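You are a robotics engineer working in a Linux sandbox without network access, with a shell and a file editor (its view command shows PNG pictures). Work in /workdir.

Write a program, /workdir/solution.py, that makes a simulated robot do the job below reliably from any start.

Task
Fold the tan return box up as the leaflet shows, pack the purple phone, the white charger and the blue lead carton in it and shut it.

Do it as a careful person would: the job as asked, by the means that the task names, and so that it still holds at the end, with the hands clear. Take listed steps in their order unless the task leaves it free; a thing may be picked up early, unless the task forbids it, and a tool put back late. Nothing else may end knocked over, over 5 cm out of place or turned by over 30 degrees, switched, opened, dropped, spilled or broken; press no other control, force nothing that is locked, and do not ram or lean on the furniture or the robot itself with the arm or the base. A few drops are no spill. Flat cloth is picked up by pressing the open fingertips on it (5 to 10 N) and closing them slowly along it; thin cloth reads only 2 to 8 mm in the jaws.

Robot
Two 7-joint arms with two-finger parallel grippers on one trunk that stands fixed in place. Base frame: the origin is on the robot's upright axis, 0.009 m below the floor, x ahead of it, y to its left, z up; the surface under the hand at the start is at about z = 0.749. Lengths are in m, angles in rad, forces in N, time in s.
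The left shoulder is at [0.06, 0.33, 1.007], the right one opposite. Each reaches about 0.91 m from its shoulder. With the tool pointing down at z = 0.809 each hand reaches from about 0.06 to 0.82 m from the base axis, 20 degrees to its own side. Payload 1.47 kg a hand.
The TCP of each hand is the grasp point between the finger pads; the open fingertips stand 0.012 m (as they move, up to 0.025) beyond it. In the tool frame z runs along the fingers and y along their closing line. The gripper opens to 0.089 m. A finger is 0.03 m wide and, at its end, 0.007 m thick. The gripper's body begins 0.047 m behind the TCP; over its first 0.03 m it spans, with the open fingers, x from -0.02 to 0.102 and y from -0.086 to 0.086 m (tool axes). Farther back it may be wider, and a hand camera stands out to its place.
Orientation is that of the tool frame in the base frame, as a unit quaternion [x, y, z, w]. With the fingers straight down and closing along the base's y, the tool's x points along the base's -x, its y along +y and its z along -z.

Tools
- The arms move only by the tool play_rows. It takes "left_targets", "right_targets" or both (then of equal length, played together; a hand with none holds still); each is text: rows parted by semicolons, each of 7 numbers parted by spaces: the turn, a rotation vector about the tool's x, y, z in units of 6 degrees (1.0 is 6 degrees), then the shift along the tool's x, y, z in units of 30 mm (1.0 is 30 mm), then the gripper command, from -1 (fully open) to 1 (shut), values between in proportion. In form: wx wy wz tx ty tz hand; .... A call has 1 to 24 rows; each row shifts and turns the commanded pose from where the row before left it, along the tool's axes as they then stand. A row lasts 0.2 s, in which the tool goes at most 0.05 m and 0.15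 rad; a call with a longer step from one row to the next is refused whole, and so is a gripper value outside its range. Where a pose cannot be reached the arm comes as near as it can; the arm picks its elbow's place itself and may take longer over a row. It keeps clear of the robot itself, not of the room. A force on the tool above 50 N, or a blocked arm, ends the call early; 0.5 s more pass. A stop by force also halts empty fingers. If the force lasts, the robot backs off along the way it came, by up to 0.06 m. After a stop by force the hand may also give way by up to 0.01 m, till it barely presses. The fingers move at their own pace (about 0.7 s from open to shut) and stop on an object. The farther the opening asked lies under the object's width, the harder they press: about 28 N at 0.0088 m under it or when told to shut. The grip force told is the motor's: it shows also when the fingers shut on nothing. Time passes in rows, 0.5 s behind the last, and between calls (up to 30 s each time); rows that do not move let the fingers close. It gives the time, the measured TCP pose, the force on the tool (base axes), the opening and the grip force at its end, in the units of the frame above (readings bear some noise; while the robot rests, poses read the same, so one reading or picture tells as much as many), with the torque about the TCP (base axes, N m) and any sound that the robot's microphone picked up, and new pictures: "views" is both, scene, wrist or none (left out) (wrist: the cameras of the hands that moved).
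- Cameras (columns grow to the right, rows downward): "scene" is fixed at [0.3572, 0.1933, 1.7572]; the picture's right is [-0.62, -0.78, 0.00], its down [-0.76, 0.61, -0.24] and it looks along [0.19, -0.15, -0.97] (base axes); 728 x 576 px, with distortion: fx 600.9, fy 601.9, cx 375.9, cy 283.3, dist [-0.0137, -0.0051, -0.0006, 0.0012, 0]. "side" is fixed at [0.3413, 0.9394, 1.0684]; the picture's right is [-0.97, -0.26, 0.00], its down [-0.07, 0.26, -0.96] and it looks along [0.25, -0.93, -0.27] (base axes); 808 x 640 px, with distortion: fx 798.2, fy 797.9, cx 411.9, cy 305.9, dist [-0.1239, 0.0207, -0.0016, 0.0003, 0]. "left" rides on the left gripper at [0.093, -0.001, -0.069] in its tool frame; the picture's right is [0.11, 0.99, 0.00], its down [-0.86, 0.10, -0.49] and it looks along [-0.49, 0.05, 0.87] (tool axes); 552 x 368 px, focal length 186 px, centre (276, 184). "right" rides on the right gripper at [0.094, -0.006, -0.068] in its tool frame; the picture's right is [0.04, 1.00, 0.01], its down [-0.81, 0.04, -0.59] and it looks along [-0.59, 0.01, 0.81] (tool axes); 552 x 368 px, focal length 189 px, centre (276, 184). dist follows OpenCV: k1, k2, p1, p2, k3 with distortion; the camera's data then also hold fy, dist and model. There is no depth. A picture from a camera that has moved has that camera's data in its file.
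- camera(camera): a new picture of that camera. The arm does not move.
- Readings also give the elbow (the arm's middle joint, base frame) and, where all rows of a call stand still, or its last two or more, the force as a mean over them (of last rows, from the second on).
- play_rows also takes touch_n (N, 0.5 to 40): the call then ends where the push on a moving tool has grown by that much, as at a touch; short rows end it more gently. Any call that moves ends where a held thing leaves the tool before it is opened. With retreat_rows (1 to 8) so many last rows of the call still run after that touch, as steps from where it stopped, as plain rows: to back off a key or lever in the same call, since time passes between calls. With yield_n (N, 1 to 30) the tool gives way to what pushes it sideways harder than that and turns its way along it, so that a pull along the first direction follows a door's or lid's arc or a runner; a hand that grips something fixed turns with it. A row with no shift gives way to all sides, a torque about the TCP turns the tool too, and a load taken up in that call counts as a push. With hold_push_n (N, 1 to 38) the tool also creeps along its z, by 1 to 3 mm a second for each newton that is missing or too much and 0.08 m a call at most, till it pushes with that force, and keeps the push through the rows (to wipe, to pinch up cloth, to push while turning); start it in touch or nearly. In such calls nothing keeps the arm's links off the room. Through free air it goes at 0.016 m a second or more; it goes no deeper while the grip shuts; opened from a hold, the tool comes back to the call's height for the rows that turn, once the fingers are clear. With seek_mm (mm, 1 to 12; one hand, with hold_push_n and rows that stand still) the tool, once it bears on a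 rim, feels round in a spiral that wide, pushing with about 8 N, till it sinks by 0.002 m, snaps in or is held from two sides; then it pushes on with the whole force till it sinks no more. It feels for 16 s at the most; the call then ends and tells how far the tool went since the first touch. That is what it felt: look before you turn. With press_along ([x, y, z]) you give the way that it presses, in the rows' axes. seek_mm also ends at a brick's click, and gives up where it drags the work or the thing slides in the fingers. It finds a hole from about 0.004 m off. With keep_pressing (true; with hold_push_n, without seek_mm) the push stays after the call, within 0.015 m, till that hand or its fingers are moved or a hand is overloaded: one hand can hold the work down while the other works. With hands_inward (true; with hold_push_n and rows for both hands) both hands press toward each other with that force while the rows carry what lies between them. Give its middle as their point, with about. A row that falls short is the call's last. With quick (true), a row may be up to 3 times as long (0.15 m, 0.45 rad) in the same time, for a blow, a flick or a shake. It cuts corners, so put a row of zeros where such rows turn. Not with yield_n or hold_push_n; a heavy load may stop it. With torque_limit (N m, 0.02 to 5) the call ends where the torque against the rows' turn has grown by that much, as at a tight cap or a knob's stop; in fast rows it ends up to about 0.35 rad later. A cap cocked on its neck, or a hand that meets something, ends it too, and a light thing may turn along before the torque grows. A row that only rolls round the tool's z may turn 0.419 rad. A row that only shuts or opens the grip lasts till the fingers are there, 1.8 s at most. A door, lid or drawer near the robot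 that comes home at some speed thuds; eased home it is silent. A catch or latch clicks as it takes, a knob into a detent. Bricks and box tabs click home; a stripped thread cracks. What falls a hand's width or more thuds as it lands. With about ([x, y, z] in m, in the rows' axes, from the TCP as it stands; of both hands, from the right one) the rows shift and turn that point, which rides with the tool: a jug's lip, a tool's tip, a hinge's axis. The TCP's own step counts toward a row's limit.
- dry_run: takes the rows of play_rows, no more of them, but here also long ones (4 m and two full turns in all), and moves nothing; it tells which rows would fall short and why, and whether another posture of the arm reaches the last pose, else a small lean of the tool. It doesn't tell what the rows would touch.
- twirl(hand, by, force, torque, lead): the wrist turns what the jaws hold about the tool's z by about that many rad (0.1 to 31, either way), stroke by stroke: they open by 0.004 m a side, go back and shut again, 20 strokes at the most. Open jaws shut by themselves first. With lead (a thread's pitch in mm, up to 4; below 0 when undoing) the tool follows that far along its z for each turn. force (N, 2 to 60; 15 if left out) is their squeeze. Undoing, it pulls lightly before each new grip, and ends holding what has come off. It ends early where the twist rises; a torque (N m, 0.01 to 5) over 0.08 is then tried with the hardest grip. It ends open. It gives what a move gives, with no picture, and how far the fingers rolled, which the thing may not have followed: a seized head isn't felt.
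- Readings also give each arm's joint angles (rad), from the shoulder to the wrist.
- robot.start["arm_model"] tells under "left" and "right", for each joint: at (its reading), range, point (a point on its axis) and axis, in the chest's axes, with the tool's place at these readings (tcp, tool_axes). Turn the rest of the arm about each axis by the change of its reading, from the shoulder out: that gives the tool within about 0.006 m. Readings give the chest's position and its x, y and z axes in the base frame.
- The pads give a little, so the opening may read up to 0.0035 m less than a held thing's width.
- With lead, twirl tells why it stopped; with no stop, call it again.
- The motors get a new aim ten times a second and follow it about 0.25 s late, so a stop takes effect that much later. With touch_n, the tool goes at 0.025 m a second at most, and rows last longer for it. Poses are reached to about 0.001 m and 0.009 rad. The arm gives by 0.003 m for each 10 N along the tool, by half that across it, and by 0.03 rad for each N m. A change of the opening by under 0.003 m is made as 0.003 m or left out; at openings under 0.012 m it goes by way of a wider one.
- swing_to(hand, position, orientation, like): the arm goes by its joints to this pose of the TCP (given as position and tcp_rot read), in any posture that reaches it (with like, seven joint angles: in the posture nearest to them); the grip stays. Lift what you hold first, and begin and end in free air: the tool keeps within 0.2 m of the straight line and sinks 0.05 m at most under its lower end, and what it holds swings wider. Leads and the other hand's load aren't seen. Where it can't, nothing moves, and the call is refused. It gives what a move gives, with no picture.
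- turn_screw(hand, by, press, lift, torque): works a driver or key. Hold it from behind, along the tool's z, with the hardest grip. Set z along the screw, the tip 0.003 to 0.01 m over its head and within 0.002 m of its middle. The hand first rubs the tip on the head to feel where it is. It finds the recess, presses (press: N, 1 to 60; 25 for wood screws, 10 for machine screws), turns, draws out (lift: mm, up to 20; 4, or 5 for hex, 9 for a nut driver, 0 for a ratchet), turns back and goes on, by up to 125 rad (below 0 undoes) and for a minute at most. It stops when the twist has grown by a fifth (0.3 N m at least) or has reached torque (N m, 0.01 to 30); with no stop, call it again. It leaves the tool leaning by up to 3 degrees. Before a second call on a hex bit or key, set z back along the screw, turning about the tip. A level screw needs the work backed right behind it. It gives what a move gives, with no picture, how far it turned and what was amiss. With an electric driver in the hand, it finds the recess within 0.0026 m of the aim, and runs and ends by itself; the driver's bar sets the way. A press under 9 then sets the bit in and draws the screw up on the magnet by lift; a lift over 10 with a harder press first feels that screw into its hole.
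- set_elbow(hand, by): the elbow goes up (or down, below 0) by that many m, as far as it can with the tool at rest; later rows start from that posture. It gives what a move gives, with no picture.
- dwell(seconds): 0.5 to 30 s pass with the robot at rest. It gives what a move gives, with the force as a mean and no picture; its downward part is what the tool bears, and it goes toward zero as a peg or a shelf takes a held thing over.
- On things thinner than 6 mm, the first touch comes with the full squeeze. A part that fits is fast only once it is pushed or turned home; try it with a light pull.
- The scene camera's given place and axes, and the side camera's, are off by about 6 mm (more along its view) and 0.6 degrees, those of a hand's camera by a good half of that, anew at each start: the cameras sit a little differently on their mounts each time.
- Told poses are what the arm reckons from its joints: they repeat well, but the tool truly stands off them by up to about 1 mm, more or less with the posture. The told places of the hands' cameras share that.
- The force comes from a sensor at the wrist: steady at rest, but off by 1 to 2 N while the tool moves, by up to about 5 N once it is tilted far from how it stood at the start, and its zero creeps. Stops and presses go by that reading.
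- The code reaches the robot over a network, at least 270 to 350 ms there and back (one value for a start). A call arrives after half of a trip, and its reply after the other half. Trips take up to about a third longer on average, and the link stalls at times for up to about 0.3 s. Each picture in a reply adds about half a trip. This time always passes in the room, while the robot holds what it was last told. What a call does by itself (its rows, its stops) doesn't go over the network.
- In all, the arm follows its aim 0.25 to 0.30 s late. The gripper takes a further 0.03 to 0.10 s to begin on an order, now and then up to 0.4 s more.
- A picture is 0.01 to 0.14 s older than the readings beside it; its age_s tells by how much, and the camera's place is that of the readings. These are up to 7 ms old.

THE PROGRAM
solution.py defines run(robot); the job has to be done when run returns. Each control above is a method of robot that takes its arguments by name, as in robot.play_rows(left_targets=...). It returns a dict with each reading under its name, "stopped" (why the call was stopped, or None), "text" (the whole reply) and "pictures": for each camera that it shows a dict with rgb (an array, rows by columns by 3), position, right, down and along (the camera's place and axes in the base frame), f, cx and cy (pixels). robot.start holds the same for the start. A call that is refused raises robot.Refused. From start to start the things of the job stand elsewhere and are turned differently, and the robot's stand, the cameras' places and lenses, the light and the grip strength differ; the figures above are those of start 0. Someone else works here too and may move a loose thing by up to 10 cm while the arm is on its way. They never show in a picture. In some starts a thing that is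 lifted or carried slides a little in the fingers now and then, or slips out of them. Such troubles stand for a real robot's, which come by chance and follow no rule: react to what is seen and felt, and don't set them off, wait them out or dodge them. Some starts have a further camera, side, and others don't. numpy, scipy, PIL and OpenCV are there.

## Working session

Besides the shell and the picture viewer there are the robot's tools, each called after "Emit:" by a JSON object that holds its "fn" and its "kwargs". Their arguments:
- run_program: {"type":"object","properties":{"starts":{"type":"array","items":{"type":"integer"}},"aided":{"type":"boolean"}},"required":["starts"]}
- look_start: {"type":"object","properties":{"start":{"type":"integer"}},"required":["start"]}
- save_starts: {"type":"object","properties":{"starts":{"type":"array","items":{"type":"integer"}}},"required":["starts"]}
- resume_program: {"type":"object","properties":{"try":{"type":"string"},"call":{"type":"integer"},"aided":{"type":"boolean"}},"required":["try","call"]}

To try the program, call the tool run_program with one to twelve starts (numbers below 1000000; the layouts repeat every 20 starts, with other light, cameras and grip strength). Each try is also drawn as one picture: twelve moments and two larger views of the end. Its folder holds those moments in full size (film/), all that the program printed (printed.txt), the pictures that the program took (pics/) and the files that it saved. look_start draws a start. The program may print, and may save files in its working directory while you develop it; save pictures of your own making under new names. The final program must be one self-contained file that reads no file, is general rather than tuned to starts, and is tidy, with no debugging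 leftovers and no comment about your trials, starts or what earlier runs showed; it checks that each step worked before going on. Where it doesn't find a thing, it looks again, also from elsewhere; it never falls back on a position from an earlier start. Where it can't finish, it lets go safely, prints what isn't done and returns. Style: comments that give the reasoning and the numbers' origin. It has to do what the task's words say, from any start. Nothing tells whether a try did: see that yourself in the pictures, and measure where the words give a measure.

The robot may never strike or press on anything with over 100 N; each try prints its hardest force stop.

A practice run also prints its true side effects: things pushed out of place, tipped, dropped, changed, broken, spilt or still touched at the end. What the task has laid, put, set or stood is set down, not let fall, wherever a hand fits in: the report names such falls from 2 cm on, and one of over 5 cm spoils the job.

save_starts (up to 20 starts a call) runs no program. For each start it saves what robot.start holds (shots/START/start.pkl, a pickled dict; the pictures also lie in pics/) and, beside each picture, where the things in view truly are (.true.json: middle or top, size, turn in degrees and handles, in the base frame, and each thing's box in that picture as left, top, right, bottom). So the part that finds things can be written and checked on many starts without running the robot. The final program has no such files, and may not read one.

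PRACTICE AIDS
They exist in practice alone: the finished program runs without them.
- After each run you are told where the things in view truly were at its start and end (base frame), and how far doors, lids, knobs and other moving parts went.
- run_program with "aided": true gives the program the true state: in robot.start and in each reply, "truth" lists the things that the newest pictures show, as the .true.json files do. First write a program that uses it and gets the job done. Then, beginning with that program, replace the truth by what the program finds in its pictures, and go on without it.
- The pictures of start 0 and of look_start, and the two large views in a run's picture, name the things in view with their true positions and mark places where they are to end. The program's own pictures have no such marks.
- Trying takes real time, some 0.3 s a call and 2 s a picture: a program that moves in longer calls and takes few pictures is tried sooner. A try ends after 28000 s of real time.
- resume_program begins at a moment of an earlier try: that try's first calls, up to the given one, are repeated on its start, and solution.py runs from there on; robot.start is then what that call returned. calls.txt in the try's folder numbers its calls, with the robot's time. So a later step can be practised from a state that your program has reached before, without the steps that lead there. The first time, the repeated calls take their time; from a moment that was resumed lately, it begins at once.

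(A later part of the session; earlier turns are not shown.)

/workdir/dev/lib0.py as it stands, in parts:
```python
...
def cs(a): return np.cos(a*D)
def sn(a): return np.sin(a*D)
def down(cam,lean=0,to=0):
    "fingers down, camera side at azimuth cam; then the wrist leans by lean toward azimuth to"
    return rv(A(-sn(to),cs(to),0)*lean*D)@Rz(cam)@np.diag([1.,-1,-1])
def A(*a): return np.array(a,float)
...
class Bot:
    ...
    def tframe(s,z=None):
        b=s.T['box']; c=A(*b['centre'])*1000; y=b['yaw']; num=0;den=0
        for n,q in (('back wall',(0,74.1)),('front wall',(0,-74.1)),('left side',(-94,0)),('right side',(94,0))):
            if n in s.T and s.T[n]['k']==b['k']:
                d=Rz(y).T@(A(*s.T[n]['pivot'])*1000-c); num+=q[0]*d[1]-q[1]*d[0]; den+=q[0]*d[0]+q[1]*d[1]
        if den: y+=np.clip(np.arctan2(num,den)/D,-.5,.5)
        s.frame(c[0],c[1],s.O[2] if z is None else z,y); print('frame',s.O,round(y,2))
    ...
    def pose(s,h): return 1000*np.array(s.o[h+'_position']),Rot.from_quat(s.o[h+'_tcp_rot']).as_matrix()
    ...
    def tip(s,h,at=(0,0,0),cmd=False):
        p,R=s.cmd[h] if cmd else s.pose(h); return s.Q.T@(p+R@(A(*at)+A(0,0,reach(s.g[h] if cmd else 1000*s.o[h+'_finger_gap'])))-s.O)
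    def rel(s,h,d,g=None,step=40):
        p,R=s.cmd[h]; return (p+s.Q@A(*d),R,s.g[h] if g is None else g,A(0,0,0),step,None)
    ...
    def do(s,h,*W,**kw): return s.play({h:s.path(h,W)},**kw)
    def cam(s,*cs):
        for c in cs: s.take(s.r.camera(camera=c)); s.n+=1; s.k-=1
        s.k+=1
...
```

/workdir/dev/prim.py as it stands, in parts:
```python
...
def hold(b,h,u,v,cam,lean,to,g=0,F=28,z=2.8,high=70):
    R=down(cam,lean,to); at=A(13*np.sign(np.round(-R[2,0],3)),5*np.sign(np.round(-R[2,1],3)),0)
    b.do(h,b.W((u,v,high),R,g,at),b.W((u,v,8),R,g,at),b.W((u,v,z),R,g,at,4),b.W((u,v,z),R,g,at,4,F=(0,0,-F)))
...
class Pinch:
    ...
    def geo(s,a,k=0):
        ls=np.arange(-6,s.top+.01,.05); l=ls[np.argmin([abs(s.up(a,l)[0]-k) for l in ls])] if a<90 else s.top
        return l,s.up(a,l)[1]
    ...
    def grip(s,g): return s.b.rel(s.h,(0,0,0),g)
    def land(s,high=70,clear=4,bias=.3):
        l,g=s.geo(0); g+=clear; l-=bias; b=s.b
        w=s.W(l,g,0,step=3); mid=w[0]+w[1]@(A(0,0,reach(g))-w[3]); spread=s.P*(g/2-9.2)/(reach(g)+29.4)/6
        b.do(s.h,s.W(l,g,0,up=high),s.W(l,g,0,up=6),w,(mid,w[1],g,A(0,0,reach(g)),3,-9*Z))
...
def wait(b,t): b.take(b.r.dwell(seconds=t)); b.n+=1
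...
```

```bash
cd /workdir && ./v - 'pics.*side' 3 2 250 220 560 420
```

```text
4 (800, 1860, 3)
```

View /workdir/dev/a.png

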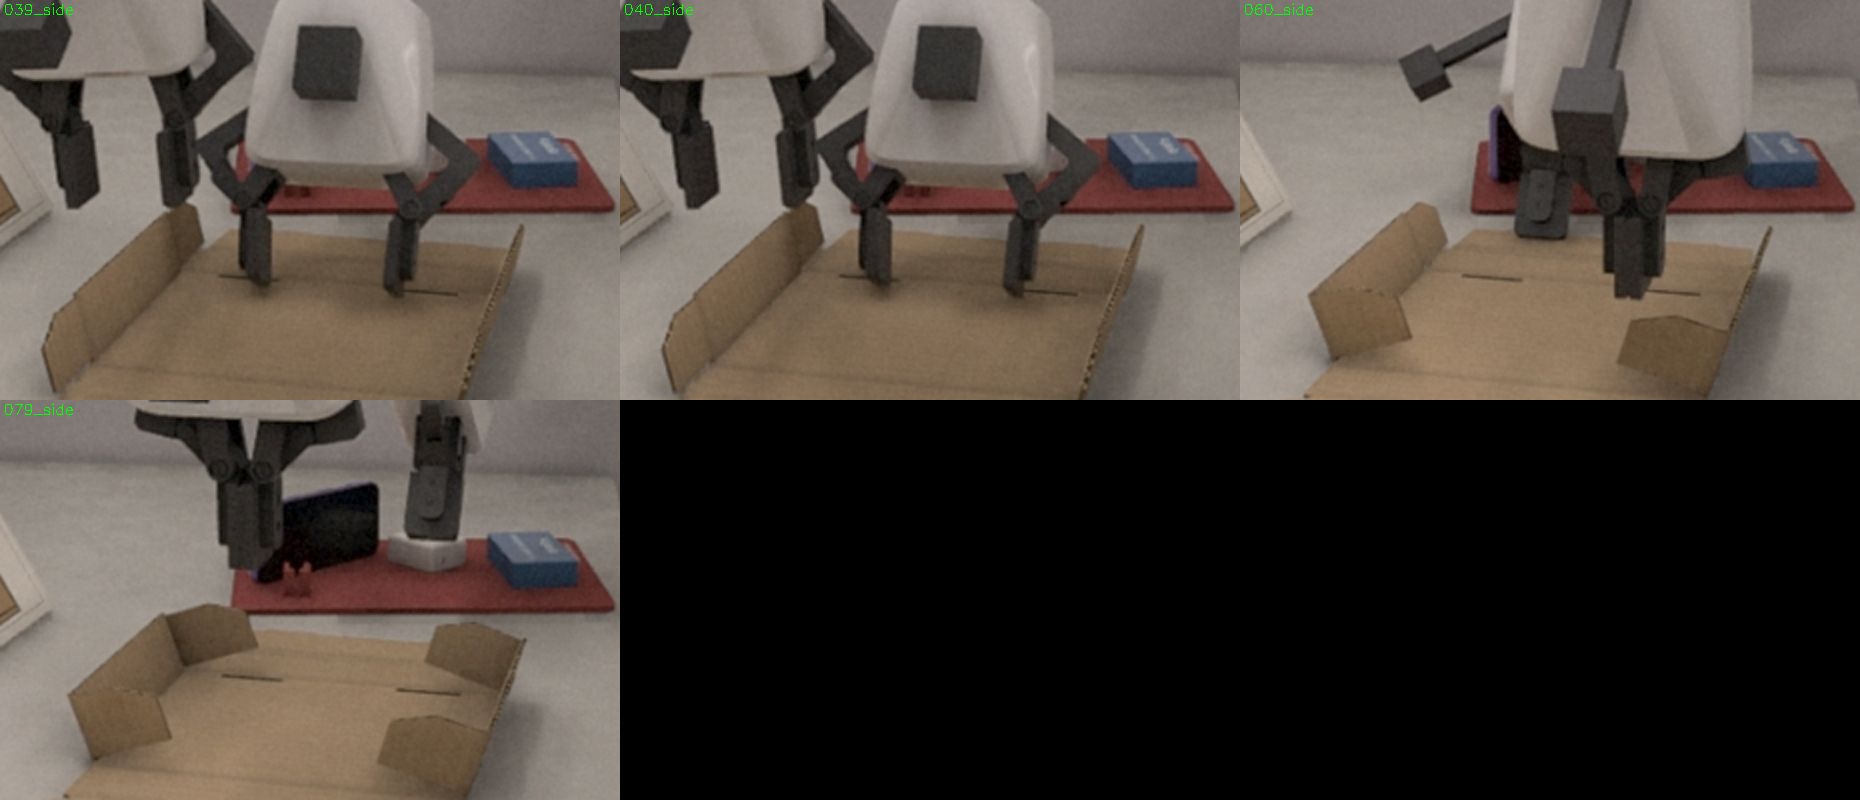

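```bash
cd /workdir && tail -2 runs/017_start0/calls.txt
cat >> dev/prim.py <<'E'
def chain(a,be,r,off=1.4):
    "point r along the inner wall, on its outer face"
    d=lambda x:A(0,-cs(x),sn(x)); n=A(0,-sn(a+be),-cs(a+be))
    return A(0,-74.1,1.4)+38.1*d(a)+6.7*d(a+be/2)+r*d(a+be)+off*n,n
def fst(b,h,t):
    g=lambda n:'%.0f'%b.T[n]['now'] if n in b.T and b.T[n]['k']==b.k else '?'
    print(f'[{b.n}] {t}',b.tip(h),'F',b.F(h),'gap %.1f/%.1f'%(1000*b.o[h+'_finger_gap'],b.g[h]),'grip',b.o[h+'_gripper_force'],'ABC',g('front wall'),g('wall top'),g('inner wall'),'S',g('left side'),g('right side'),'E',g('left front ear'),g('right front ear'),(b.Q.T@(A(*b.T['box']['centre'])*1000-b.O))[:2],b.T['box']['yaw'])
def front1(b,h,cam):
    st=lambda t:fst(b,h,t)
    f=Pinch(b,h,(0,-115.5),-90,39.7,cam,d=33); f.land(); l0,g0=f.geo(0); un=6
    at=lambda a,k,g:(lambda l,gg:f.W(l,gg,under=gg-g))(*f.geo(a,k))
    b.do(h,f.grip(g0-un)); st('shut')
    b.do(h,*[at(a,0,g0-un-3.5*(a>10)-3.5*(a>30)) for a in (2,6,11,16,22,28,34,40,40,40,40,40,40,40,40)]); st('40')
    b.do(h,at(30,0,g0-un-3.5),at(20,0,g0-un),f.W(2,g0+8,0),f.W(0,g0+8,0,up=6)); st('off')
    sg=f.sg; e=f.e
    def W(p,lean,g,step=10,F=None): return b.W(p,down(cam,lean,-90),g,(0,sg*g/2,0),step,F)
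    o=[W((0,-162,8),15,44),W((0,-162,2.2),15,44,4),W((0,-153.5,2.2),15,44,3)]
    for a,be,k,lean,g,N in ((2,22,6,15,44,4),(10,28,6,15,44,3),(25,28,6,15,44,2),(40,28,6,15,44,1),(55,28,7,15,34,0),(70,28,8,12,24,0)):
        p,n=chain(a,be,36.3); o.append(W(p+k*down(cam,lean,-90)[:,2],lean,g,F=-2.5*n-N*e))
    b.do(h,*o); st('70')
    o=[]
    for a,be in ((82,28),(90,30),(90,50),(90,70),(90,90),(90,105),(90,120),(90,132)):
        p,n=chain(a,be,28); o.append(W(p,5,24,F=-n*(2.5 if be<40 else 6) if be<100 else -8*Z))
        if be in(30,90,132): b.do(h,*o); o=[]; st(be)
    b.cam('side'); wait(b,3); st('held')
    b.do(h,*[W(chain(a,be,28,3)[0],5,24) for a,be in ((90,110),(85,85),(70,70),(50,65),(42,60))]); st('free')
def front2(b,h,cam):
    st=lambda t:fst(b,h,t); sg=np.sign(-down(cam)[1,1])
    def W(p,lean,g,step=10,F=None): return b.W(p,down(cam,lean,-90),g,(0,sg*g/2,0),step,F)
    wall=lambda a,r:A(0,-74.1,1.4)+r*A(0,-cs(a),sn(a))+1.4*A(0,-sn(a),-cs(a))
    b.do(h,W((0,-115,85),20,70,30),W((0,-115,45),44,70,20),W(wall(35,32),44,70),*[W(wall(a,32),44,70,F=5*A(0,sn(a),cs(a))) for a in (55,70,89)]); st('wall'); b.cam('side')
    F=A(0,6,0)
    b.do(h,*[W(wall(89,32),44,g,F=F) for g in (61,52,43,34,34)]); st('34')
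    b.do(h,W(wall(89,32),8,34,F=F)); st('upright'); b.cam('side')
    for z,g in ((23,28),(18,22),(15,16),(14,10)):
        b.do(h,W((0,-75.5,z),4 if g>20 else 0,g,3,F=F*(g>20))); st(g)
    b.do(h,b.rel(h,(0,0,0),0)); st('shut'); b.cam('side')
E
cat > dev/e2.py <<'E'
def run(robot):
    b=Bot(robot); b.cam('side','scene'); b.tframe(749); W=b.W
    hold(b,'left',0,50,360,35,90); b.st('hold')
    front1(b,'right',0); b.cam('side'); front2(b,'right',0)
    b.do('right',b.rel('right',(0,0,0),30),b.rel('right',(0,0,60),30)); fst(b,'right','free'); b.cam('side')
E
cat dev/lib0.py dev/prim.py dev/e2.py > solution.py
```

```text
56 147.7 s camera
57 148.2 s camera
```

Emit:
{"fn": "resume_program", "kwargs": {"try": "017_start0", "call": 57, "aided": true}}

```text
start 0: the program ran to its end; ended at 204 s after 28 calls; force stops 0; side effects: return box is still touched; picture: runs/018_start0/film.png
truly, at the start (base frame, m): tan return box middle [0.558, 0.165, 0.751], turned 2.0 degrees; purple phone middle [0.631, -0.121, 0.784], turned 4.0 degrees; tan return box inside top [0.558, 0.166, 0.752], turned 2.0 degrees; white charger middle [0.559, -0.155, 0.766], turned 148.0 degrees; blue lead carton middle [0.484, -0.155, 0.765], turned 112.0 degrees; tan return box back wall middle [0.555, 0.258, 0.751], turned to -0.0 degrees (shut 90.0, open 0.0); tan return box right back ear middle [0.668, 0.26, 0.751], turned to 0.0 degrees (shut 90.0, open 0.0); tan return box lid middle [0.553, 0.346, 0.751], turned to 0.0 degrees (shut 90.0, open 0.0); tan return box right lid wing middle [0.656, 0.351, 0.751], turned to 0.0 degrees (shut 90.0, open 0.0); tan return box right side middle [0.671, 0.168, 0.751], turned to 0.0 degrees (shut 90.0, open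 0.0); tan return box left back ear middle [0.443, 0.254, 0.751], turned to 0.0 degrees (shut 90.0, open 0.0); red job board middle [0.564, -0.139, 0.762], turned -74.0 degrees; tan return box left lid wing middle [0.449, 0.345, 0.751], turned to 0.0 degrees (shut 90.0, open 0.0); tan return box lid flap middle [0.55, 0.429, 0.751], turned to 0.0 degrees (shut 90.0, open 0.0); tan return box left side middle [0.445, 0.161, 0.751], turned to 0.0 degrees (shut 90.0, open 0.0); tan return box front wall middle [0.561, 0.071, 0.751], turned to -0.0 degrees (shut 90.0, open 0.0)
truly, at the end (base frame, m): tan return box middle [0.557, 0.166, 0.751], turned 1.0 degrees; purple phone middle [0.631, -0.121, 0.784], turned 4.0 degrees; tan return box inside top [0.557, 0.168, 0.752], turned 1.0 degrees; white charger middle [0.559, -0.155, 0.766], turned 148.0 degrees; blue lead carton middle [0.484, -0.155, 0.765], turned 112.0 degrees; tan return box back wall middle [0.555, 0.259, 0.751], turned to 0.0 degrees (shut 90.0, open 0.0); tan return box left back ear middle [0.476, 0.236, 0.775], turned to 86.1 degrees (shut 90.0, open 0.0); tan return box right back ear middle [0.635, 0.239, 0.776], turned to 87.9 degrees (shut 90.0, open 0.0); tan return box front wall middle [0.559, 0.073, 0.751], turned to 0.1 degrees (shut 90.0, open 0.0); tan return box left front ear middle [0.481, 0.092, 0.776], turned to 86.5 degrees (shut 90.0, open 0.0); tan return box right front ear middle [0.636, 0.097, 0.776], turned to 89.5 degrees (shut 90.0, open 0.0); tan return box wall top middle [0.559, 0.05, 0.751], turned to 3.2 degrees (shut 90.0, open 0.0); tan return box left side middle [0.457, 0.164, 0.769], turned to 73.3 degrees (shut 90.0, open 0.0); tan return box inner wall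 middle [0.56, 0.028, 0.752], turned to -0.8 degrees (shut 90.0, open 0.0); tan return box right side middle [0.657, 0.168, 0.769], turned to 71.0 degrees (shut 90.0, open 0.0); tan return box lid middle [0.553, 0.347, 0.751], turned to -0.0 degrees (shut 90.0, open 0.0)
truly, parts that move: tan return box back wall turns from 90 (shut) to 0 (open) degrees: -0 at the start, -0 to -0 on the way, 0 at the end; tan return box right back ear turns from 90 (shut) to 0 (open) degrees: 0 at the start, -1.2 to 153.1 on the way, 87.9 at the end; tan return box lid turns from 90 (shut) to 0 (open) degrees: 0 at the start, 0 to 0 on the way, -0 at the end; tan return box right lid wing turns from 90 (shut) to 0 (open) degrees: 0 at the start, 0 to 0 on the way, 0 at the end; tan return box right side turns from 90 (shut) to 0 (open) degrees: 0 at the start, 0 to 77.7 on the way, 71 at the end; tan return box left back ear turns from 90 (shut) to 0 (open) degrees: 0 at the start, -1 to 150.8 on the way, 86.1 at the end; tan return box left lid wing turns from 90 (shut) to 0 (open) degrees: 0 at the start, 0 to 0 on the way, 0 at the end; tan return box lid flap turns from 90 (shut) to 0 (open) degrees: 0 at the start, 0 to 0 on the way, 0 at the end
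frame [557. 165. 749.] 1.19
[3] hold t=154.8 l:[-0.4 46.1  3.5] F[ 0.7 -0.3 21.5] g0.0 r:[ -38.7 -141.2   73.4] F[-0.3  0.6  0.8] g0.0 LBE=86 LFE=86 LS=73 RBE=88 RFE=90 RS=71 | box [0. 0. 2.] 1.0 0 
[5] shut [   0.1 -120.     1.3] F [-1.6 -0.9 12.1] gap 68.3/66.8 grip 5.9 ABC 0 -0 0 S 73 71 E 86 90 [0. 0.] 1.0
[6] 40 [  -0.7 -125.     3.5] F [ 2.8 -6.4  5.7] gap 62.4/59.8 grip 4.9 ABC -0 11 6 S 73 71 E 86 90 [0. 1.] 1.0
[7] off [  -0.2 -122.6    9.1] F [-0.2 -0.4  0.1] gap 81.2/80.8 grip 0.0 ABC -0 5 0 S 73 71 E 86 90 [0. 1.] 1.0
[8] 70 [ -0.2 -68.4  75.8] F [-0.5 -0.1  0.4] gap 24.1/24.0 grip 0.1 ABC 0 3 -1 S 73 71 E 86 90 [0. 1.] 1.0
[9] 30 [ -0.9 -45.9  72.1] F [-0.2 -0.3  0.2] gap 24.1/24.0 grip 0.1 ABC 0 3 -1 S 73 71 E 86 90 [0. 1.] 1.0
[10] 90 [ -1.4 -30.3  41.4] F [-0.3 -0.1  0.5] gap 24.1/24.0 grip 0.2 ABC 0 3 -1 S 73 71 E 86 90 [0. 1.] 1.0
[11] 132 [ -2.2 -35.8  19. ] F [-0.1 -0.2  0.5] gap 24.1/24.0 grip 0.0 ABC 0 3 -1 S 73 71 E 86 90 [0. 1.] 1.0
[13] held [ -2.4 -35.7  18.7] F [-0.4 -0.2  0.3] gap 24.1/24.0 grip 0.1 ABC 0 3 -1 S 73 71 E 86 90 [0. 1.] 1.0
[14] free [ -0.1 -90.   63.1] F [-0.4 -0.4  0.1] gap 24.1/24.0 grip 0.1 ABC 0 3 -1 S 73 71 E 86 90 [0. 1.] 1.0
[16] wall [ -1.4 -45.8  59.6] F [-0.5  0.9  0.6] gap 69.6/70.0 grip 0.1 ABC 0 3 -1 S 73 71 E 86 90 [0. 1.] 1.0
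[18] 34 [ -1.7 -59.   47.2] F [-0.5  1.   0.7] gap 34.3/34.0 grip 0.0 ABC 0 3 -1 S 73 71 E 86 90 [0. 1.] 1.0
[19] upright [ -1.4 -54.5  37.5] F [-0.5 -0.1  0.2] gap 34.3/34.0 grip 0.1 ABC 0 3 -1 S 73 71 E 86 90 [0. 1.] 1.0
[21] 28 [ -1.7 -56.9  26.1] F [-0.3 -0.3  0.3] gap 28.4/28.0 grip 0.0 ABC 0 3 -1 S 73 71 E 86 90 [0. 1.] 1.0
[22] 22 [ -1.5 -60.1  20.7] F [-0.4 -0.1  0.2] gap 22.4/22.0 grip 0.1 ABC 0 3 -1 S 73 71 E 86 90 [0. 1.] 1.0
[23] 16 [ -0.4 -67.5  16.3] F [-0.2 -0.4  0.4] gap 16.5/16.0 grip 0.0 ABC 0 3 -1 S 73 71 E 86 90 [0. 1.] 1.0
[24] 10 [  0.4 -70.4  14.8] F [-0.3 -0.2  0.3] gap 10.6/10.0 grip 0.1 ABC 0 3 -1 S 73 71 E 86 90 [0. 1.] 1.0
[25] shut [ -0.1 -70.6  15.6] F [-0.3 -0.2  0.1] gap 0.0/0.0 grip 19.8 ABC 0 3 -1 S 73 71 E 86 90 [0. 1.] 1.0
[27] free [ -0.  -70.7  74.6] F [-0.3 -0.4  0. ] gap 30.0/30.0 grip 0.0 ABC 0 3 -1 S 73 71 E 86 90 [0. 1.] 1.0
```

```bash
cd /workdir && ./p | head -8; ./v - 'pics.*side' 4 1.5 250 200 560 420
```

```text
runs/018_start0/
frame [557. 165. 749.] 1.19
[3] hold t=154.8 l:[-0.4 46.1  3.5] F[ 0.7 -0.3 21.5] g0.0 r:[ -38.7 -141.2   73.4] F[-0.3  0.6  0.8] g0.0 LBE=86 LFE=86 LS=73 RBE=88 RFE=90 RS=71 | box [0. 0. 2.] 1.0 0 
[5] shut [   0.1 -120.     1.3] F [-1.6 -0.9 12.1] gap 68.3/66.8 grip 5.9 ABC 0 -0 0 S 73 71 E 86 90 [0. 0.] 1.0
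[6] 40 [  -0.7 -125.     3.5] F [ 2.8 -6.4  5.7] gap 62.4/59.8 grip 4.9 ABC -0 11 6 S 73 71 E 86 90 [0. 1.] 1.0
[7] off [  -0.2 -122.6    9.1] F [-0.2 -0.4  0.1] gap 81.2/80.8 grip 0.0 ABC -0 5 0 S 73 71 E 86 90 [0. 1.] 1.0
[8] 70 [ -0.2 -68.4  75.8] F [-0.5 -0.1  0.4] gap 24.1/24.0 grip 0.1 ABC 0 3 -1 S 73 71 E 86 90 [0. 1.] 1.0
[9] 30 [ -0.9 -45.9  72.1] F [-0.2 -0.3  0.2] gap 24.1/24.0 grip 0.1 ABC 0 3 -1 S 73 71 E 86 90 [0. 1.] 1.0
7 (660, 1860, 3)
```

View /workdir/dev/a.png

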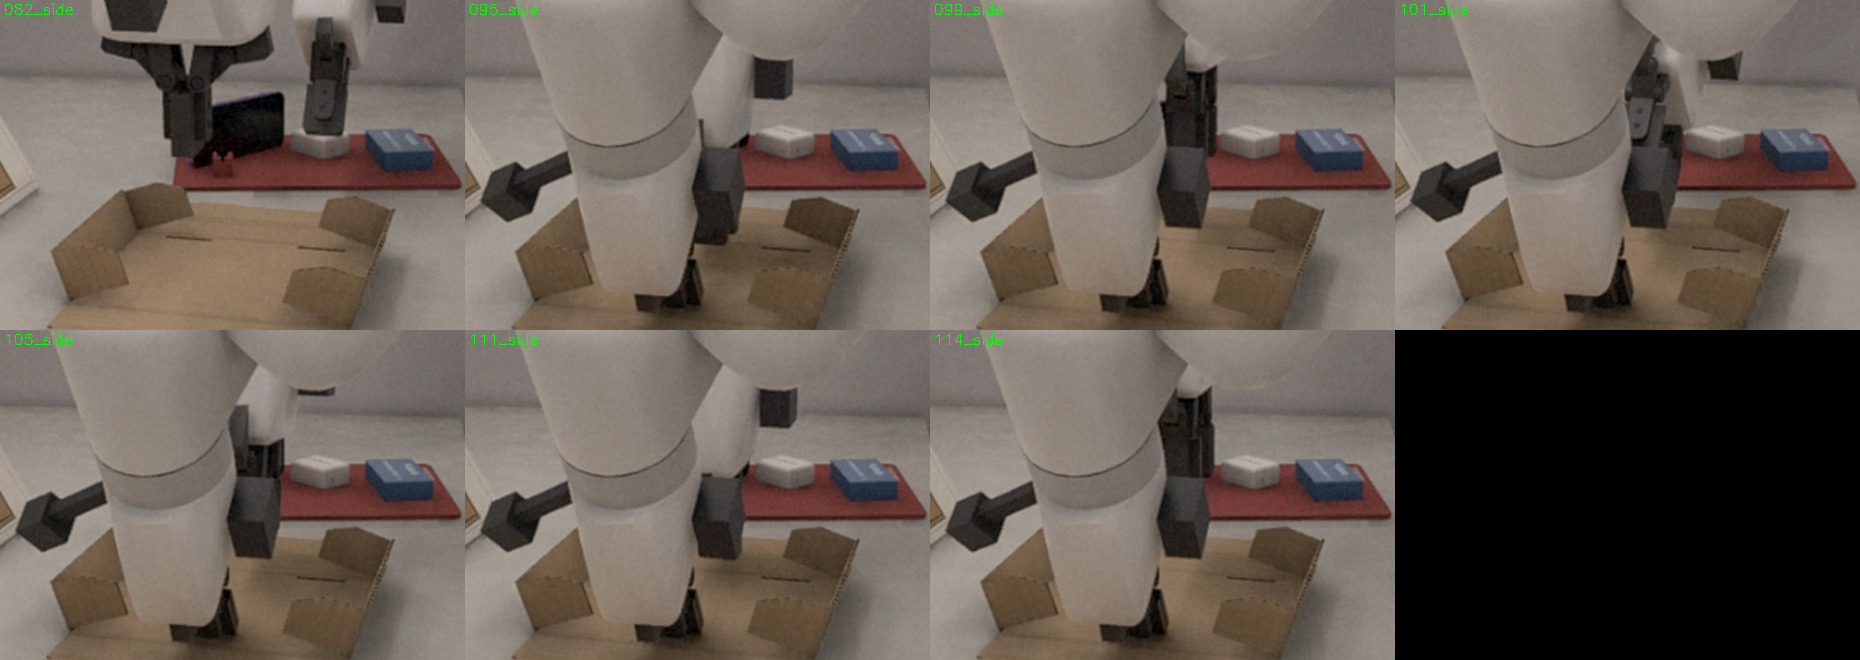

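```bash
cd /workdir && python3 - <<'E'
s=open('dev/prim.py').read()
s+='''
def pinch(b,h,hinge,out,L,cam,top=31,P=15,st=print):
    e=A(cs(out),sn(out),0); sg=np.sign(down(cam)[:,1]@e)
    def W(a,g,under=0,P=P,up=0,back=0,step=40,both=False):
        E=A(*hinge,1.4)+e*(L*cs(a)+1.4*sn(a)+back)+Z*(L*sn(a)-1.4*cs(a)); l=np.arcsin((E[2]-2.8)/(g+5))/D-.3*(a==0); R=down(cam,-l,out)
        y=0 if both else -(g/2+5)
        w=b.W(E+R[:,1]*sg*(y-g/2)+up*Z,R,g,(0,sg*y,0),step,F=-P*Z); return w[:2]+(g-under,)+w[3:]
    b.do(h,W(0,76,0,0,70,4),W(0,76,0,0,6,4),W(0,76,0,0,0,4,3),W(0,76,0,9,0,4,3,True))
    b.do(h,b.rel(h,(0,0,0),66)); st('shut')
    o=[W(2,70.5,4.5)]
    for k,a in enumerate(np.linspace(5,top,7)): o.append(W(a,68.5-3.5*(k//2),6))
    b.do(h,*o); st('top'); wait(b,3); st('held')
    b.do(h,W(top*.7,61.5,6),W(top*.45,65,4,10),W(10,76,0,0,0,4),W(0,76,0,0,8,5)); st('off')
'''
a=s.index("    f=Pinch(b,h,(0,-115.5)"); c=s.index("    def W(p,lean,g,step=10,F=None)")
s=s[:a]+"    pinch(b,h,(0,-115.5),-90,39.7,cam,40,st=st); sg=np.sign(-down(cam)[1,1]); e=A(0,-1,0)\n"+s[c:]
s=s.replace("o=[W((0,-162,8),15,44),W((0,-162,2.2),15,44,4),W((0,-153.5,2.2),15,44,3)]","o=[W((0,-162,8),7,44),W((0,-162,.8),7,44,4),W((0,-153.5,.8),7,44,3)]").replace("((2,22,6,15,44,4),(10,28,6,15,44,3)","((2,22,6,8,44,5),(10,28,6,12,44,4)")
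open('dev/prim.py','w').write(s)
E
cat dev/lib0.py dev/prim.py dev/e2.py > solution.py
```

```text
(no output)
```

Emit:
{"fn": "resume_program", "kwargs": {"try": "017_start0", "call": 57, "aided": true}}

```text
start 0: the program ran to its end; ended at 207 s after 30 calls; force stops 0; side effects: return box is still touched; picture: runs/019_start0/film.png
truly, at the start (base frame, m): tan return box middle [0.558, 0.165, 0.751], turned 2.0 degrees; purple phone middle [0.631, -0.121, 0.784], turned 4.0 degrees; tan return box inside top [0.558, 0.166, 0.752], turned 2.0 degrees; white charger middle [0.559, -0.155, 0.766], turned 148.0 degrees; blue lead carton middle [0.484, -0.155, 0.765], turned 112.0 degrees; tan return box back wall middle [0.555, 0.258, 0.751], turned to -0.0 degrees (shut 90.0, open 0.0); tan return box right back ear middle [0.668, 0.26, 0.751], turned to 0.0 degrees (shut 90.0, open 0.0); tan return box lid middle [0.553, 0.346, 0.751], turned to 0.0 degrees (shut 90.0, open 0.0); tan return box right lid wing middle [0.656, 0.351, 0.751], turned to 0.0 degrees (shut 90.0, open 0.0); tan return box right side middle [0.671, 0.168, 0.751], turned to 0.0 degrees (shut 90.0, open 0.0); tan return box left back ear middle [0.443, 0.254, 0.751], turned to 0.0 degrees (shut 90.0, open 0.0); red job board middle [0.564, -0.139, 0.762], turned -74.0 degrees; tan return box left lid wing middle [0.449, 0.345, 0.751], turned to 0.0 degrees (shut 90.0, open 0.0); tan return box lid flap middle [0.55, 0.429, 0.751], turned to 0.0 degrees (shut 90.0, open 0.0); tan return box left side middle [0.445, 0.161, 0.751], turned to 0.0 degrees (shut 90.0, open 0.0); tan return box front wall middle [0.561, 0.071, 0.751], turned to -0.0 degrees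 (shut 90.0, open 0.0)
truly, at the end (base frame, m): tan return box middle [0.558, 0.171, 0.751], turned 1.0 degrees; purple phone middle [0.631, -0.121, 0.784], turned 4.0 degrees; tan return box inside top [0.558, 0.172, 0.752], turned 1.0 degrees; white charger middle [0.559, -0.155, 0.766], turned 148.0 degrees; blue lead carton middle [0.484, -0.155, 0.765], turned 112.0 degrees; tan return box back wall middle [0.556, 0.264, 0.751], turned to 0.0 degrees (shut 90.0, open 0.0); tan return box left back ear middle [0.477, 0.241, 0.775], turned to 86.0 degrees (shut 90.0, open 0.0); tan return box right back ear middle [0.636, 0.244, 0.776], turned to 87.8 degrees (shut 90.0, open 0.0); tan return box front wall middle [0.56, 0.078, 0.751], turned to 0.1 degrees (shut 90.0, open 0.0); tan return box wall top middle [0.56, 0.055, 0.751], turned to 3.8 degrees (shut 90.0, open 0.0); tan return box left front ear middle [0.482, 0.097, 0.776], turned to 86.4 degrees (shut 90.0, open 0.0); tan return box right front ear middle [0.637, 0.102, 0.776], turned to 89.4 degrees (shut 90.0, open 0.0); tan return box left side middle [0.458, 0.169, 0.769], turned to 73.3 degrees (shut 90.0, open 0.0); tan return box inner wall middle [0.561, 0.033, 0.752], turned to 0.0 degrees (shut 90.0, open 0.0); tan return box right side middle [0.658, 0.173, 0.769], turned to 71.0 degrees (shut 90.0, open 0.0); tan return box lid middle [0.554, 0.352, 0.751], turned to -0.0 degrees (shut 90.0, open 0.0)
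truly, parts that move: tan return box back wall turns from 90 (shut) to 0 (open) degrees: -0 at the start, -0 to -0 on the way, 0 at the end; tan return box right back ear turns from 90 (shut) to 0 (open) degrees: 0 at the start, 0 to 87.9 on the way, 87.8 at the end; tan return box lid turns from 90 (shut) to 0 (open) degrees: 0 at the start, 0 to 0 on the way, -0 at the end; tan return box right lid wing turns from 90 (shut) to 0 (open) degrees: 0 at the start, 0 to 0 on the way, 0 at the end; tan return box right side turns from 90 (shut) to 0 (open) degrees: 0 at the start, 0 to 71 on the way, 71 at the end; tan return box left back ear turns from 90 (shut) to 0 (open) degrees: 0 at the start, 0 to 86.1 on the way, 86 at the end; tan return box left lid wing turns from 90 (shut) to 0 (open) degrees: 0 at the start, 0 to 0 on the way, 0 at the end; tan return box lid flap turns from 90 (shut) to 0 (open) degrees: 0 at the start, 0 to 0 on the way, 0 at the end
frame [557. 165. 749.] 1.19
[3] hold t=154.8 l:[-0.4 46.1  3.5] F[ 0.7 -0.3 21.5] g0.0 r:[ -38.7 -141.2   73.4] F[-0.3  0.6  0.8] g0.0 LBE=86 LFE=86 LS=73 RBE=88 RFE=90 RS=71 | box [0. 0. 2.] 1.0 0 
[5] shut [   0.  -121.     1.3] F [-1.1 -0.6 11.4] gap 68.0/66.0 grip 5.3 ABC 0 -0 0 S 73 71 E 86 90 [0. 0.] 1.0
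   stopped: stopped in row 8 (right hand): the held thing left the tool; the commanded pose is now the measured one
[7] top [  -4.5 -122.1    4.4] F [0.  1.8 3.3] gap 53.1/52.0 grip 1.2 ABC -0 3 -1 S 73 71 E 86 90 [0. 1.] 1.0
[8] held [  -4.5 -122.4    4.5] F [-0.3  1.4  3.9] gap 53.1/52.0 grip 0.6 ABC -0 3 -1 S 73 71 E 86 90 [0. 0.] 1.0
[9] off [  -0.  -122.2    8.8] F [-0.1 -0.3  0.2] gap 76.6/76.0 grip 0.1 ABC -0 3 -1 S 73 71 E 86 90 [0. 0.] 1.0
[10] 70 [ -0.6 -68.5  74.6] F [-0.5  0.4  0.6] gap 24.4/24.0 grip 0.0 ABC 0 4 0 S 73 71 E 86 89 [1.1 6. ] 1.0
[11] 30 [ -0.6 -45.6  71.6] F [-0.2 -0.5  0.1] gap 24.4/24.0 grip 0.1 ABC 0 4 0 S 73 71 E 86 89 [1.1 6. ] 1.0
[12] 90 [ -1.4 -30.7  40.4] F [-0.5 -0.3  0.3] gap 24.4/24.0 grip 0.0 ABC 0 4 0 S 73 71 E 86 89 [1.1 6. ] 1.0
[13] 132 [ -1.9 -36.3  17.9] F [-0.4 -0.4  0.2] gap 24.4/24.0 grip 0.1 ABC 0 4 0 S 73 71 E 86 89 [1.1 6. ] 1.0
[15] held [ -2.  -36.4  17.6] F [-0.1 -0.4  0.2] gap 24.4/24.0 grip 0.1 ABC 0 4 0 S 73 71 E 86 89 [1.1 6. ] 1.0
[16] free [  0.6 -89.7  61.5] F [-0.5 -0.3  0.3] gap 24.4/24.0 grip 0.0 ABC 0 4 0 S 73 71 E 86 89 [1.1 6. ] 1.0
[18] wall [ -0.6 -46.4  58.2] F [-0.6  0.9  0.7] gap 70.0/70.0 grip 0.0 ABC 0 4 0 S 73 71 E 86 89 [1.1 6. ] 1.0
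[20] 34 [ -1.6 -59.4  45.9] F [-0.6  1.   0.7] gap 34.3/34.0 grip 0.1 ABC 0 4 0 S 73 71 E 86 89 [1.1 6. ] 1.0
[21] upright [ -1.7 -53.8  37.1] F [-0.5 -0.1 -0.1] gap 34.3/34.0 grip 0.0 ABC 0 4 0 S 73 71 E 86 89 [1.1 6. ] 1.0
[23] 28 [ -1.2 -56.9  24.6] F [-0.4 -0.2  0.2] gap 28.4/28.0 grip 0.1 ABC 0 4 0 S 73 71 E 86 89 [1.1 6. ] 1.0
[24] 22 [ -0.9 -59.8  19.3] F [-0.2 -0.2  0.2] gap 22.4/22.0 grip 0.1 ABC 0 4 0 S 73 71 E 86 89 [1.1 6. ] 1.0
[25] 16 [  0.  -67.8  14.4] F [-0.4 -0.3  0.2] gap 16.5/16.0 grip 0.1 ABC 0 4 0 S 73 71 E 86 89 [1.1 6. ] 1.0
[26] 10 [  0.3 -71.2  13.3] F [-0.4 -0.1  0.1] gap 10.6/10.0 grip 0.1 ABC 0 4 0 S 73 71 E 86 89 [1.1 6. ] 1.0
[27] shut [  0.1 -71.   14.1] F [-0.3 -0.2  0.1] gap 0.0/0.0 grip 20.0 ABC 0 4 0 S 73 71 E 86 89 [1.1 6. ] 1.0
[29] free [ -0.1 -70.7  73.9] F [-0.1 -0.5  0. ] gap 30.0/30.0 grip 0.1 ABC 0 4 0 S 73 71 E 86 89 [1.1 6. ] 1.0
```

```bash
cd /workdir && cat > dev/e3.py <<'E'
def run(robot):
    b=Bot(robot); b.cam('side','scene'); b.tframe(749); h='right'; st=lambda t:fst(b,h,t)
    hold(b,'left',0,50,360,35,90)
    hinge,out,L,cam,P=(0,-115.5),-90,39.7,0,15
    e=A(cs(out),sn(out),0); sg=np.sign(down(cam)[:,1]@e)
    def W(a,g,under=0,P=P,up=0,back=0,step=40,both=False):
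        E=A(*hinge,1.4)+e*(L*cs(a)+1.4*sn(a)+back)+Z*(L*sn(a)-1.4*cs(a)); l=np.arcsin((E[2]-2.8)/(g+5))/D-.3*(a==0); R=down(cam,-l,out)
        y=0 if both else -(g/2+5)
        w=b.W(E+R[:,1]*sg*(y-g/2)+up*Z,R,g,(0,sg*y,0),step,F=-P*Z); return w[:2]+(g-under,)+w[3:]
    b.do(h,W(0,76,0,0,70,4),W(0,76,0,0,6,4),W(0,76,0,0,0,4,3),W(0,76,0,9,0,4,3,True),views='wrist'); st('land')
    b.do(h,b.rel(h,(0,0,0),66),views='wrist'); st('shut')
    for a,g,u in ((2,70.5,4.5),(5,68.5,6),(11,68.5,6),(17,65,6),(22,65,6),(28,61.5,6),(34,61.5,6)):
        b.do(h,W(a,g,u),views='wrist'); st(a); print('     Tq',b.o[h+'_wrist_torque'],'lean %.1f'%(np.arcsin(b.pose(h)[1][1,2])/D))
E
cat dev/lib0.py dev/prim.py dev/e3.py > solution.py; sed -i "s/ and ('side' in x or 'scene' in x or 'film' in x)//" v
```

```text
(no output)
```

Emit:
{"fn": "resume_program", "kwargs": {"try": "017_start0", "call": 57, "aided": true}}

```text
start 0: the program ran to its end; ended at 170 s after 12 calls; force stops 0; side effects: return box is still touched; return box front is still touched; return box inner is still touched; picture: runs/020_start0/film.png
truly, at the start (base frame, m): tan return box middle [0.558, 0.165, 0.751], turned 2.0 degrees; purple phone middle [0.631, -0.121, 0.784], turned 4.0 degrees; tan return box inside top [0.558, 0.166, 0.752], turned 2.0 degrees; white charger middle [0.559, -0.155, 0.766], turned 148.0 degrees; blue lead carton middle [0.484, -0.155, 0.765], turned 112.0 degrees; tan return box back wall middle [0.555, 0.258, 0.751], turned to -0.0 degrees (shut 90.0, open 0.0); tan return box right back ear middle [0.668, 0.26, 0.751], turned to 0.0 degrees (shut 90.0, open 0.0); tan return box lid middle [0.553, 0.346, 0.751], turned to 0.0 degrees (shut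 90.0, open 0.0); tan return box right lid wing middle [0.656, 0.351, 0.751], turned to 0.0 degrees (shut 90.0, open 0.0); tan return box right side middle [0.671, 0.168, 0.751], turned to 0.0 degrees (shut 90.0, open 0.0); tan return box left back ear middle [0.443, 0.254, 0.751], turned to 0.0 degrees (shut 90.0, open 0.0); red job board middle [0.564, -0.139, 0.762], turned -74.0 degrees; tan return box left lid wing middle [0.449, 0.345, 0.751], turned to 0.0 degrees (shut 90.0, open 0.0); tan return box lid flap middle [0.55, 0.429, 0.751], turned to 0.0 degrees (shut 90.0, open 0.0); tan return box left side middle [0.445, 0.161, 0.751], turned to 0.0 degrees (shut 90.0, open 0.0); tan return box front wall middle [0.561, 0.071, 0.751], turned to -0.0 degrees (shut 90.0, open 0.0)
truly, at the end (base frame, m): tan return box middle [0.557, 0.165, 0.751], turned 1.0 degrees; purple phone middle [0.631, -0.121, 0.784], turned 4.0 degrees; tan return box inside top [0.557, 0.167, 0.752], turned 1.0 degrees; white charger middle [0.559, -0.155, 0.766], turned 148.0 degrees; blue lead carton middle [0.484, -0.155, 0.765], turned 112.0 degrees; tan return box inner wall middle [0.56, 0.03, 0.762], turned to 13.8 degrees (shut 90.0, open 0.0); tan return box wall top middle [0.559, 0.05, 0.752], turned to 16.3 degrees (shut 90.0, open 0.0); tan return box front wall middle [0.559, 0.072, 0.751], turned to -0.0 degrees (shut 90.0, open 0.0); tan return box back wall middle [0.555, 0.258, 0.751], turned to 0.0 degrees (shut 90.0, open 0.0); tan return box left back ear middle [0.476, 0.236, 0.775], turned to 86.1 degrees (shut 90.0, open 0.0); tan return box right back ear middle [0.635, 0.239, 0.776], turned to 87.9 degrees (shut 90.0, open 0.0); tan return box left front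 ear middle [0.481, 0.091, 0.776], turned to 86.5 degrees (shut 90.0, open 0.0); tan return box right front ear middle [0.636, 0.096, 0.776], turned to 89.5 degrees (shut 90.0, open 0.0); tan return box left side middle [0.457, 0.163, 0.769], turned to 73.3 degrees (shut 90.0, open 0.0); tan return box right side middle [0.657, 0.168, 0.769], turned to 71.0 degrees (shut 90.0, open 0.0); tan return box lid middle [0.552, 0.346, 0.751], turned to 0.0 degrees (shut 90.0, open 0.0)
truly, parts that move: tan return box back wall turns from 90 (shut) to 0 (open) degrees: -0 at the start, -0 to -0 on the way, 0 at the end; tan return box right back ear turns from 90 (shut) to 0 (open) degrees: 0 at the start, 0 to 87.9 on the way, 87.9 at the end; tan return box lid turns from 90 (shut) to 0 (open) degrees: 0 at the start, 0 to 0 on the way, 0 at the end; tan return box right lid wing turns from 90 (shut) to 0 (open) degrees: 0 at the start, 0 to 0 on the way, 0 at the end; tan return box right side turns from 90 (shut) to 0 (open) degrees: 0 at the start, 0 to 71 on the way, 71 at the end; tan return box left back ear turns from 90 (shut) to 0 (open) degrees: 0 at the start, 0 to 86.1 on the way, 86.1 at the end; tan return box left lid wing turns from 90 (shut) to 0 (open) degrees: 0 at the start, 0 to 0 on the way, 0 at the end; tan return box lid flap turns from 90 (shut) to 0 (open) degrees: 0 at the start, 0 to 0 on the way, 0 at the end
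frame [557. 165. 749.] 1.19
[4] land [  -0.4 -121.9    1.4] F [-0.  -0.7  7.8] gap 77.2/76.0 grip 3.3 ABC 0 -0 0 S 73 71 E 86 90 [0. 0.] 1.0
[5] shut [  -0.2 -120.5    1.3] F [-1.  -0.3 11.4] gap 68.0/66.0 grip 4.6 ABC 0 -0 0 S 73 71 E 86 90 [0. 0.] 1.0
[6] 2 [  -0.3 -119.7    1.3] F [-0.2 -0.4 14.4] gap 69.3/66.0 grip 7.8 ABC -0 0 0 S 73 71 E 86 90 [0. 0.] 1.0
     Tq [0.55, -0.05, -0.04] lean 0.9
[7] 5 [  -0.2 -120.7    2.8] F [-1.1 -0.4 15.1] gap 66.7/62.5 grip 13.3 ABC -0 3 2 S 73 71 E 86 90 [0. 0.] 1.0
     Tq [0.58, -0.03, -0.04] lean -0.9
[8] 11 [  -0.3 -120.5    4.7] F [ 0.7  0.1 15. ] gap 66.3/62.5 grip 12.0 ABC -0 5 5 S 73 71 E 86 90 [0. 0.] 1.0
     Tq [0.61, -0.05, -0.03] lean -3.6
[9] 17 [  -0.2 -121.9    6.9] F [-0.5 -1.1 15.2] gap 62.7/59.0 grip 12.0 ABC -0 8 8 S 73 71 E 86 90 [0. 0.] 1.0
     Tq [0.6, -0.04, -0.02] lean -7.5
[10] 22 [  -0.3 -121.4    8.2] F [ 0.1 -0.4 13.6] gap 62.0/59.0 grip 9.0 ABC -0 10 9 S 73 71 E 86 90 [0. 0.] 1.0
     Tq [0.56, -0.04, -0.05] lean -9.9
[11] 28 [  -0.3 -122.1   10.6] F [-0.7 -1.3 13.8] gap 58.7/55.5 grip 9.4 ABC -0 14 12 S 73 71 E 86 90 [0. 0.] 1.0
     Tq [0.53, -0.1, -0.03] lean -14.3
[12] 34 [  -0.1 -121.1   12. ] F [ 0.3 -1.8 12.8] gap 58.4/55.5 grip 8.7 ABC -0 16 14 S 73 71 E 86 90 [0. 0.] 1.0
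     Tq [0.54, -0.03, 0.04] lean -17.2
```

```bash
cd /workdir && ./v - 'pics.*right' 3 3.2 185 170 385 290
```

```text
9 (1152, 1920, 3)
```

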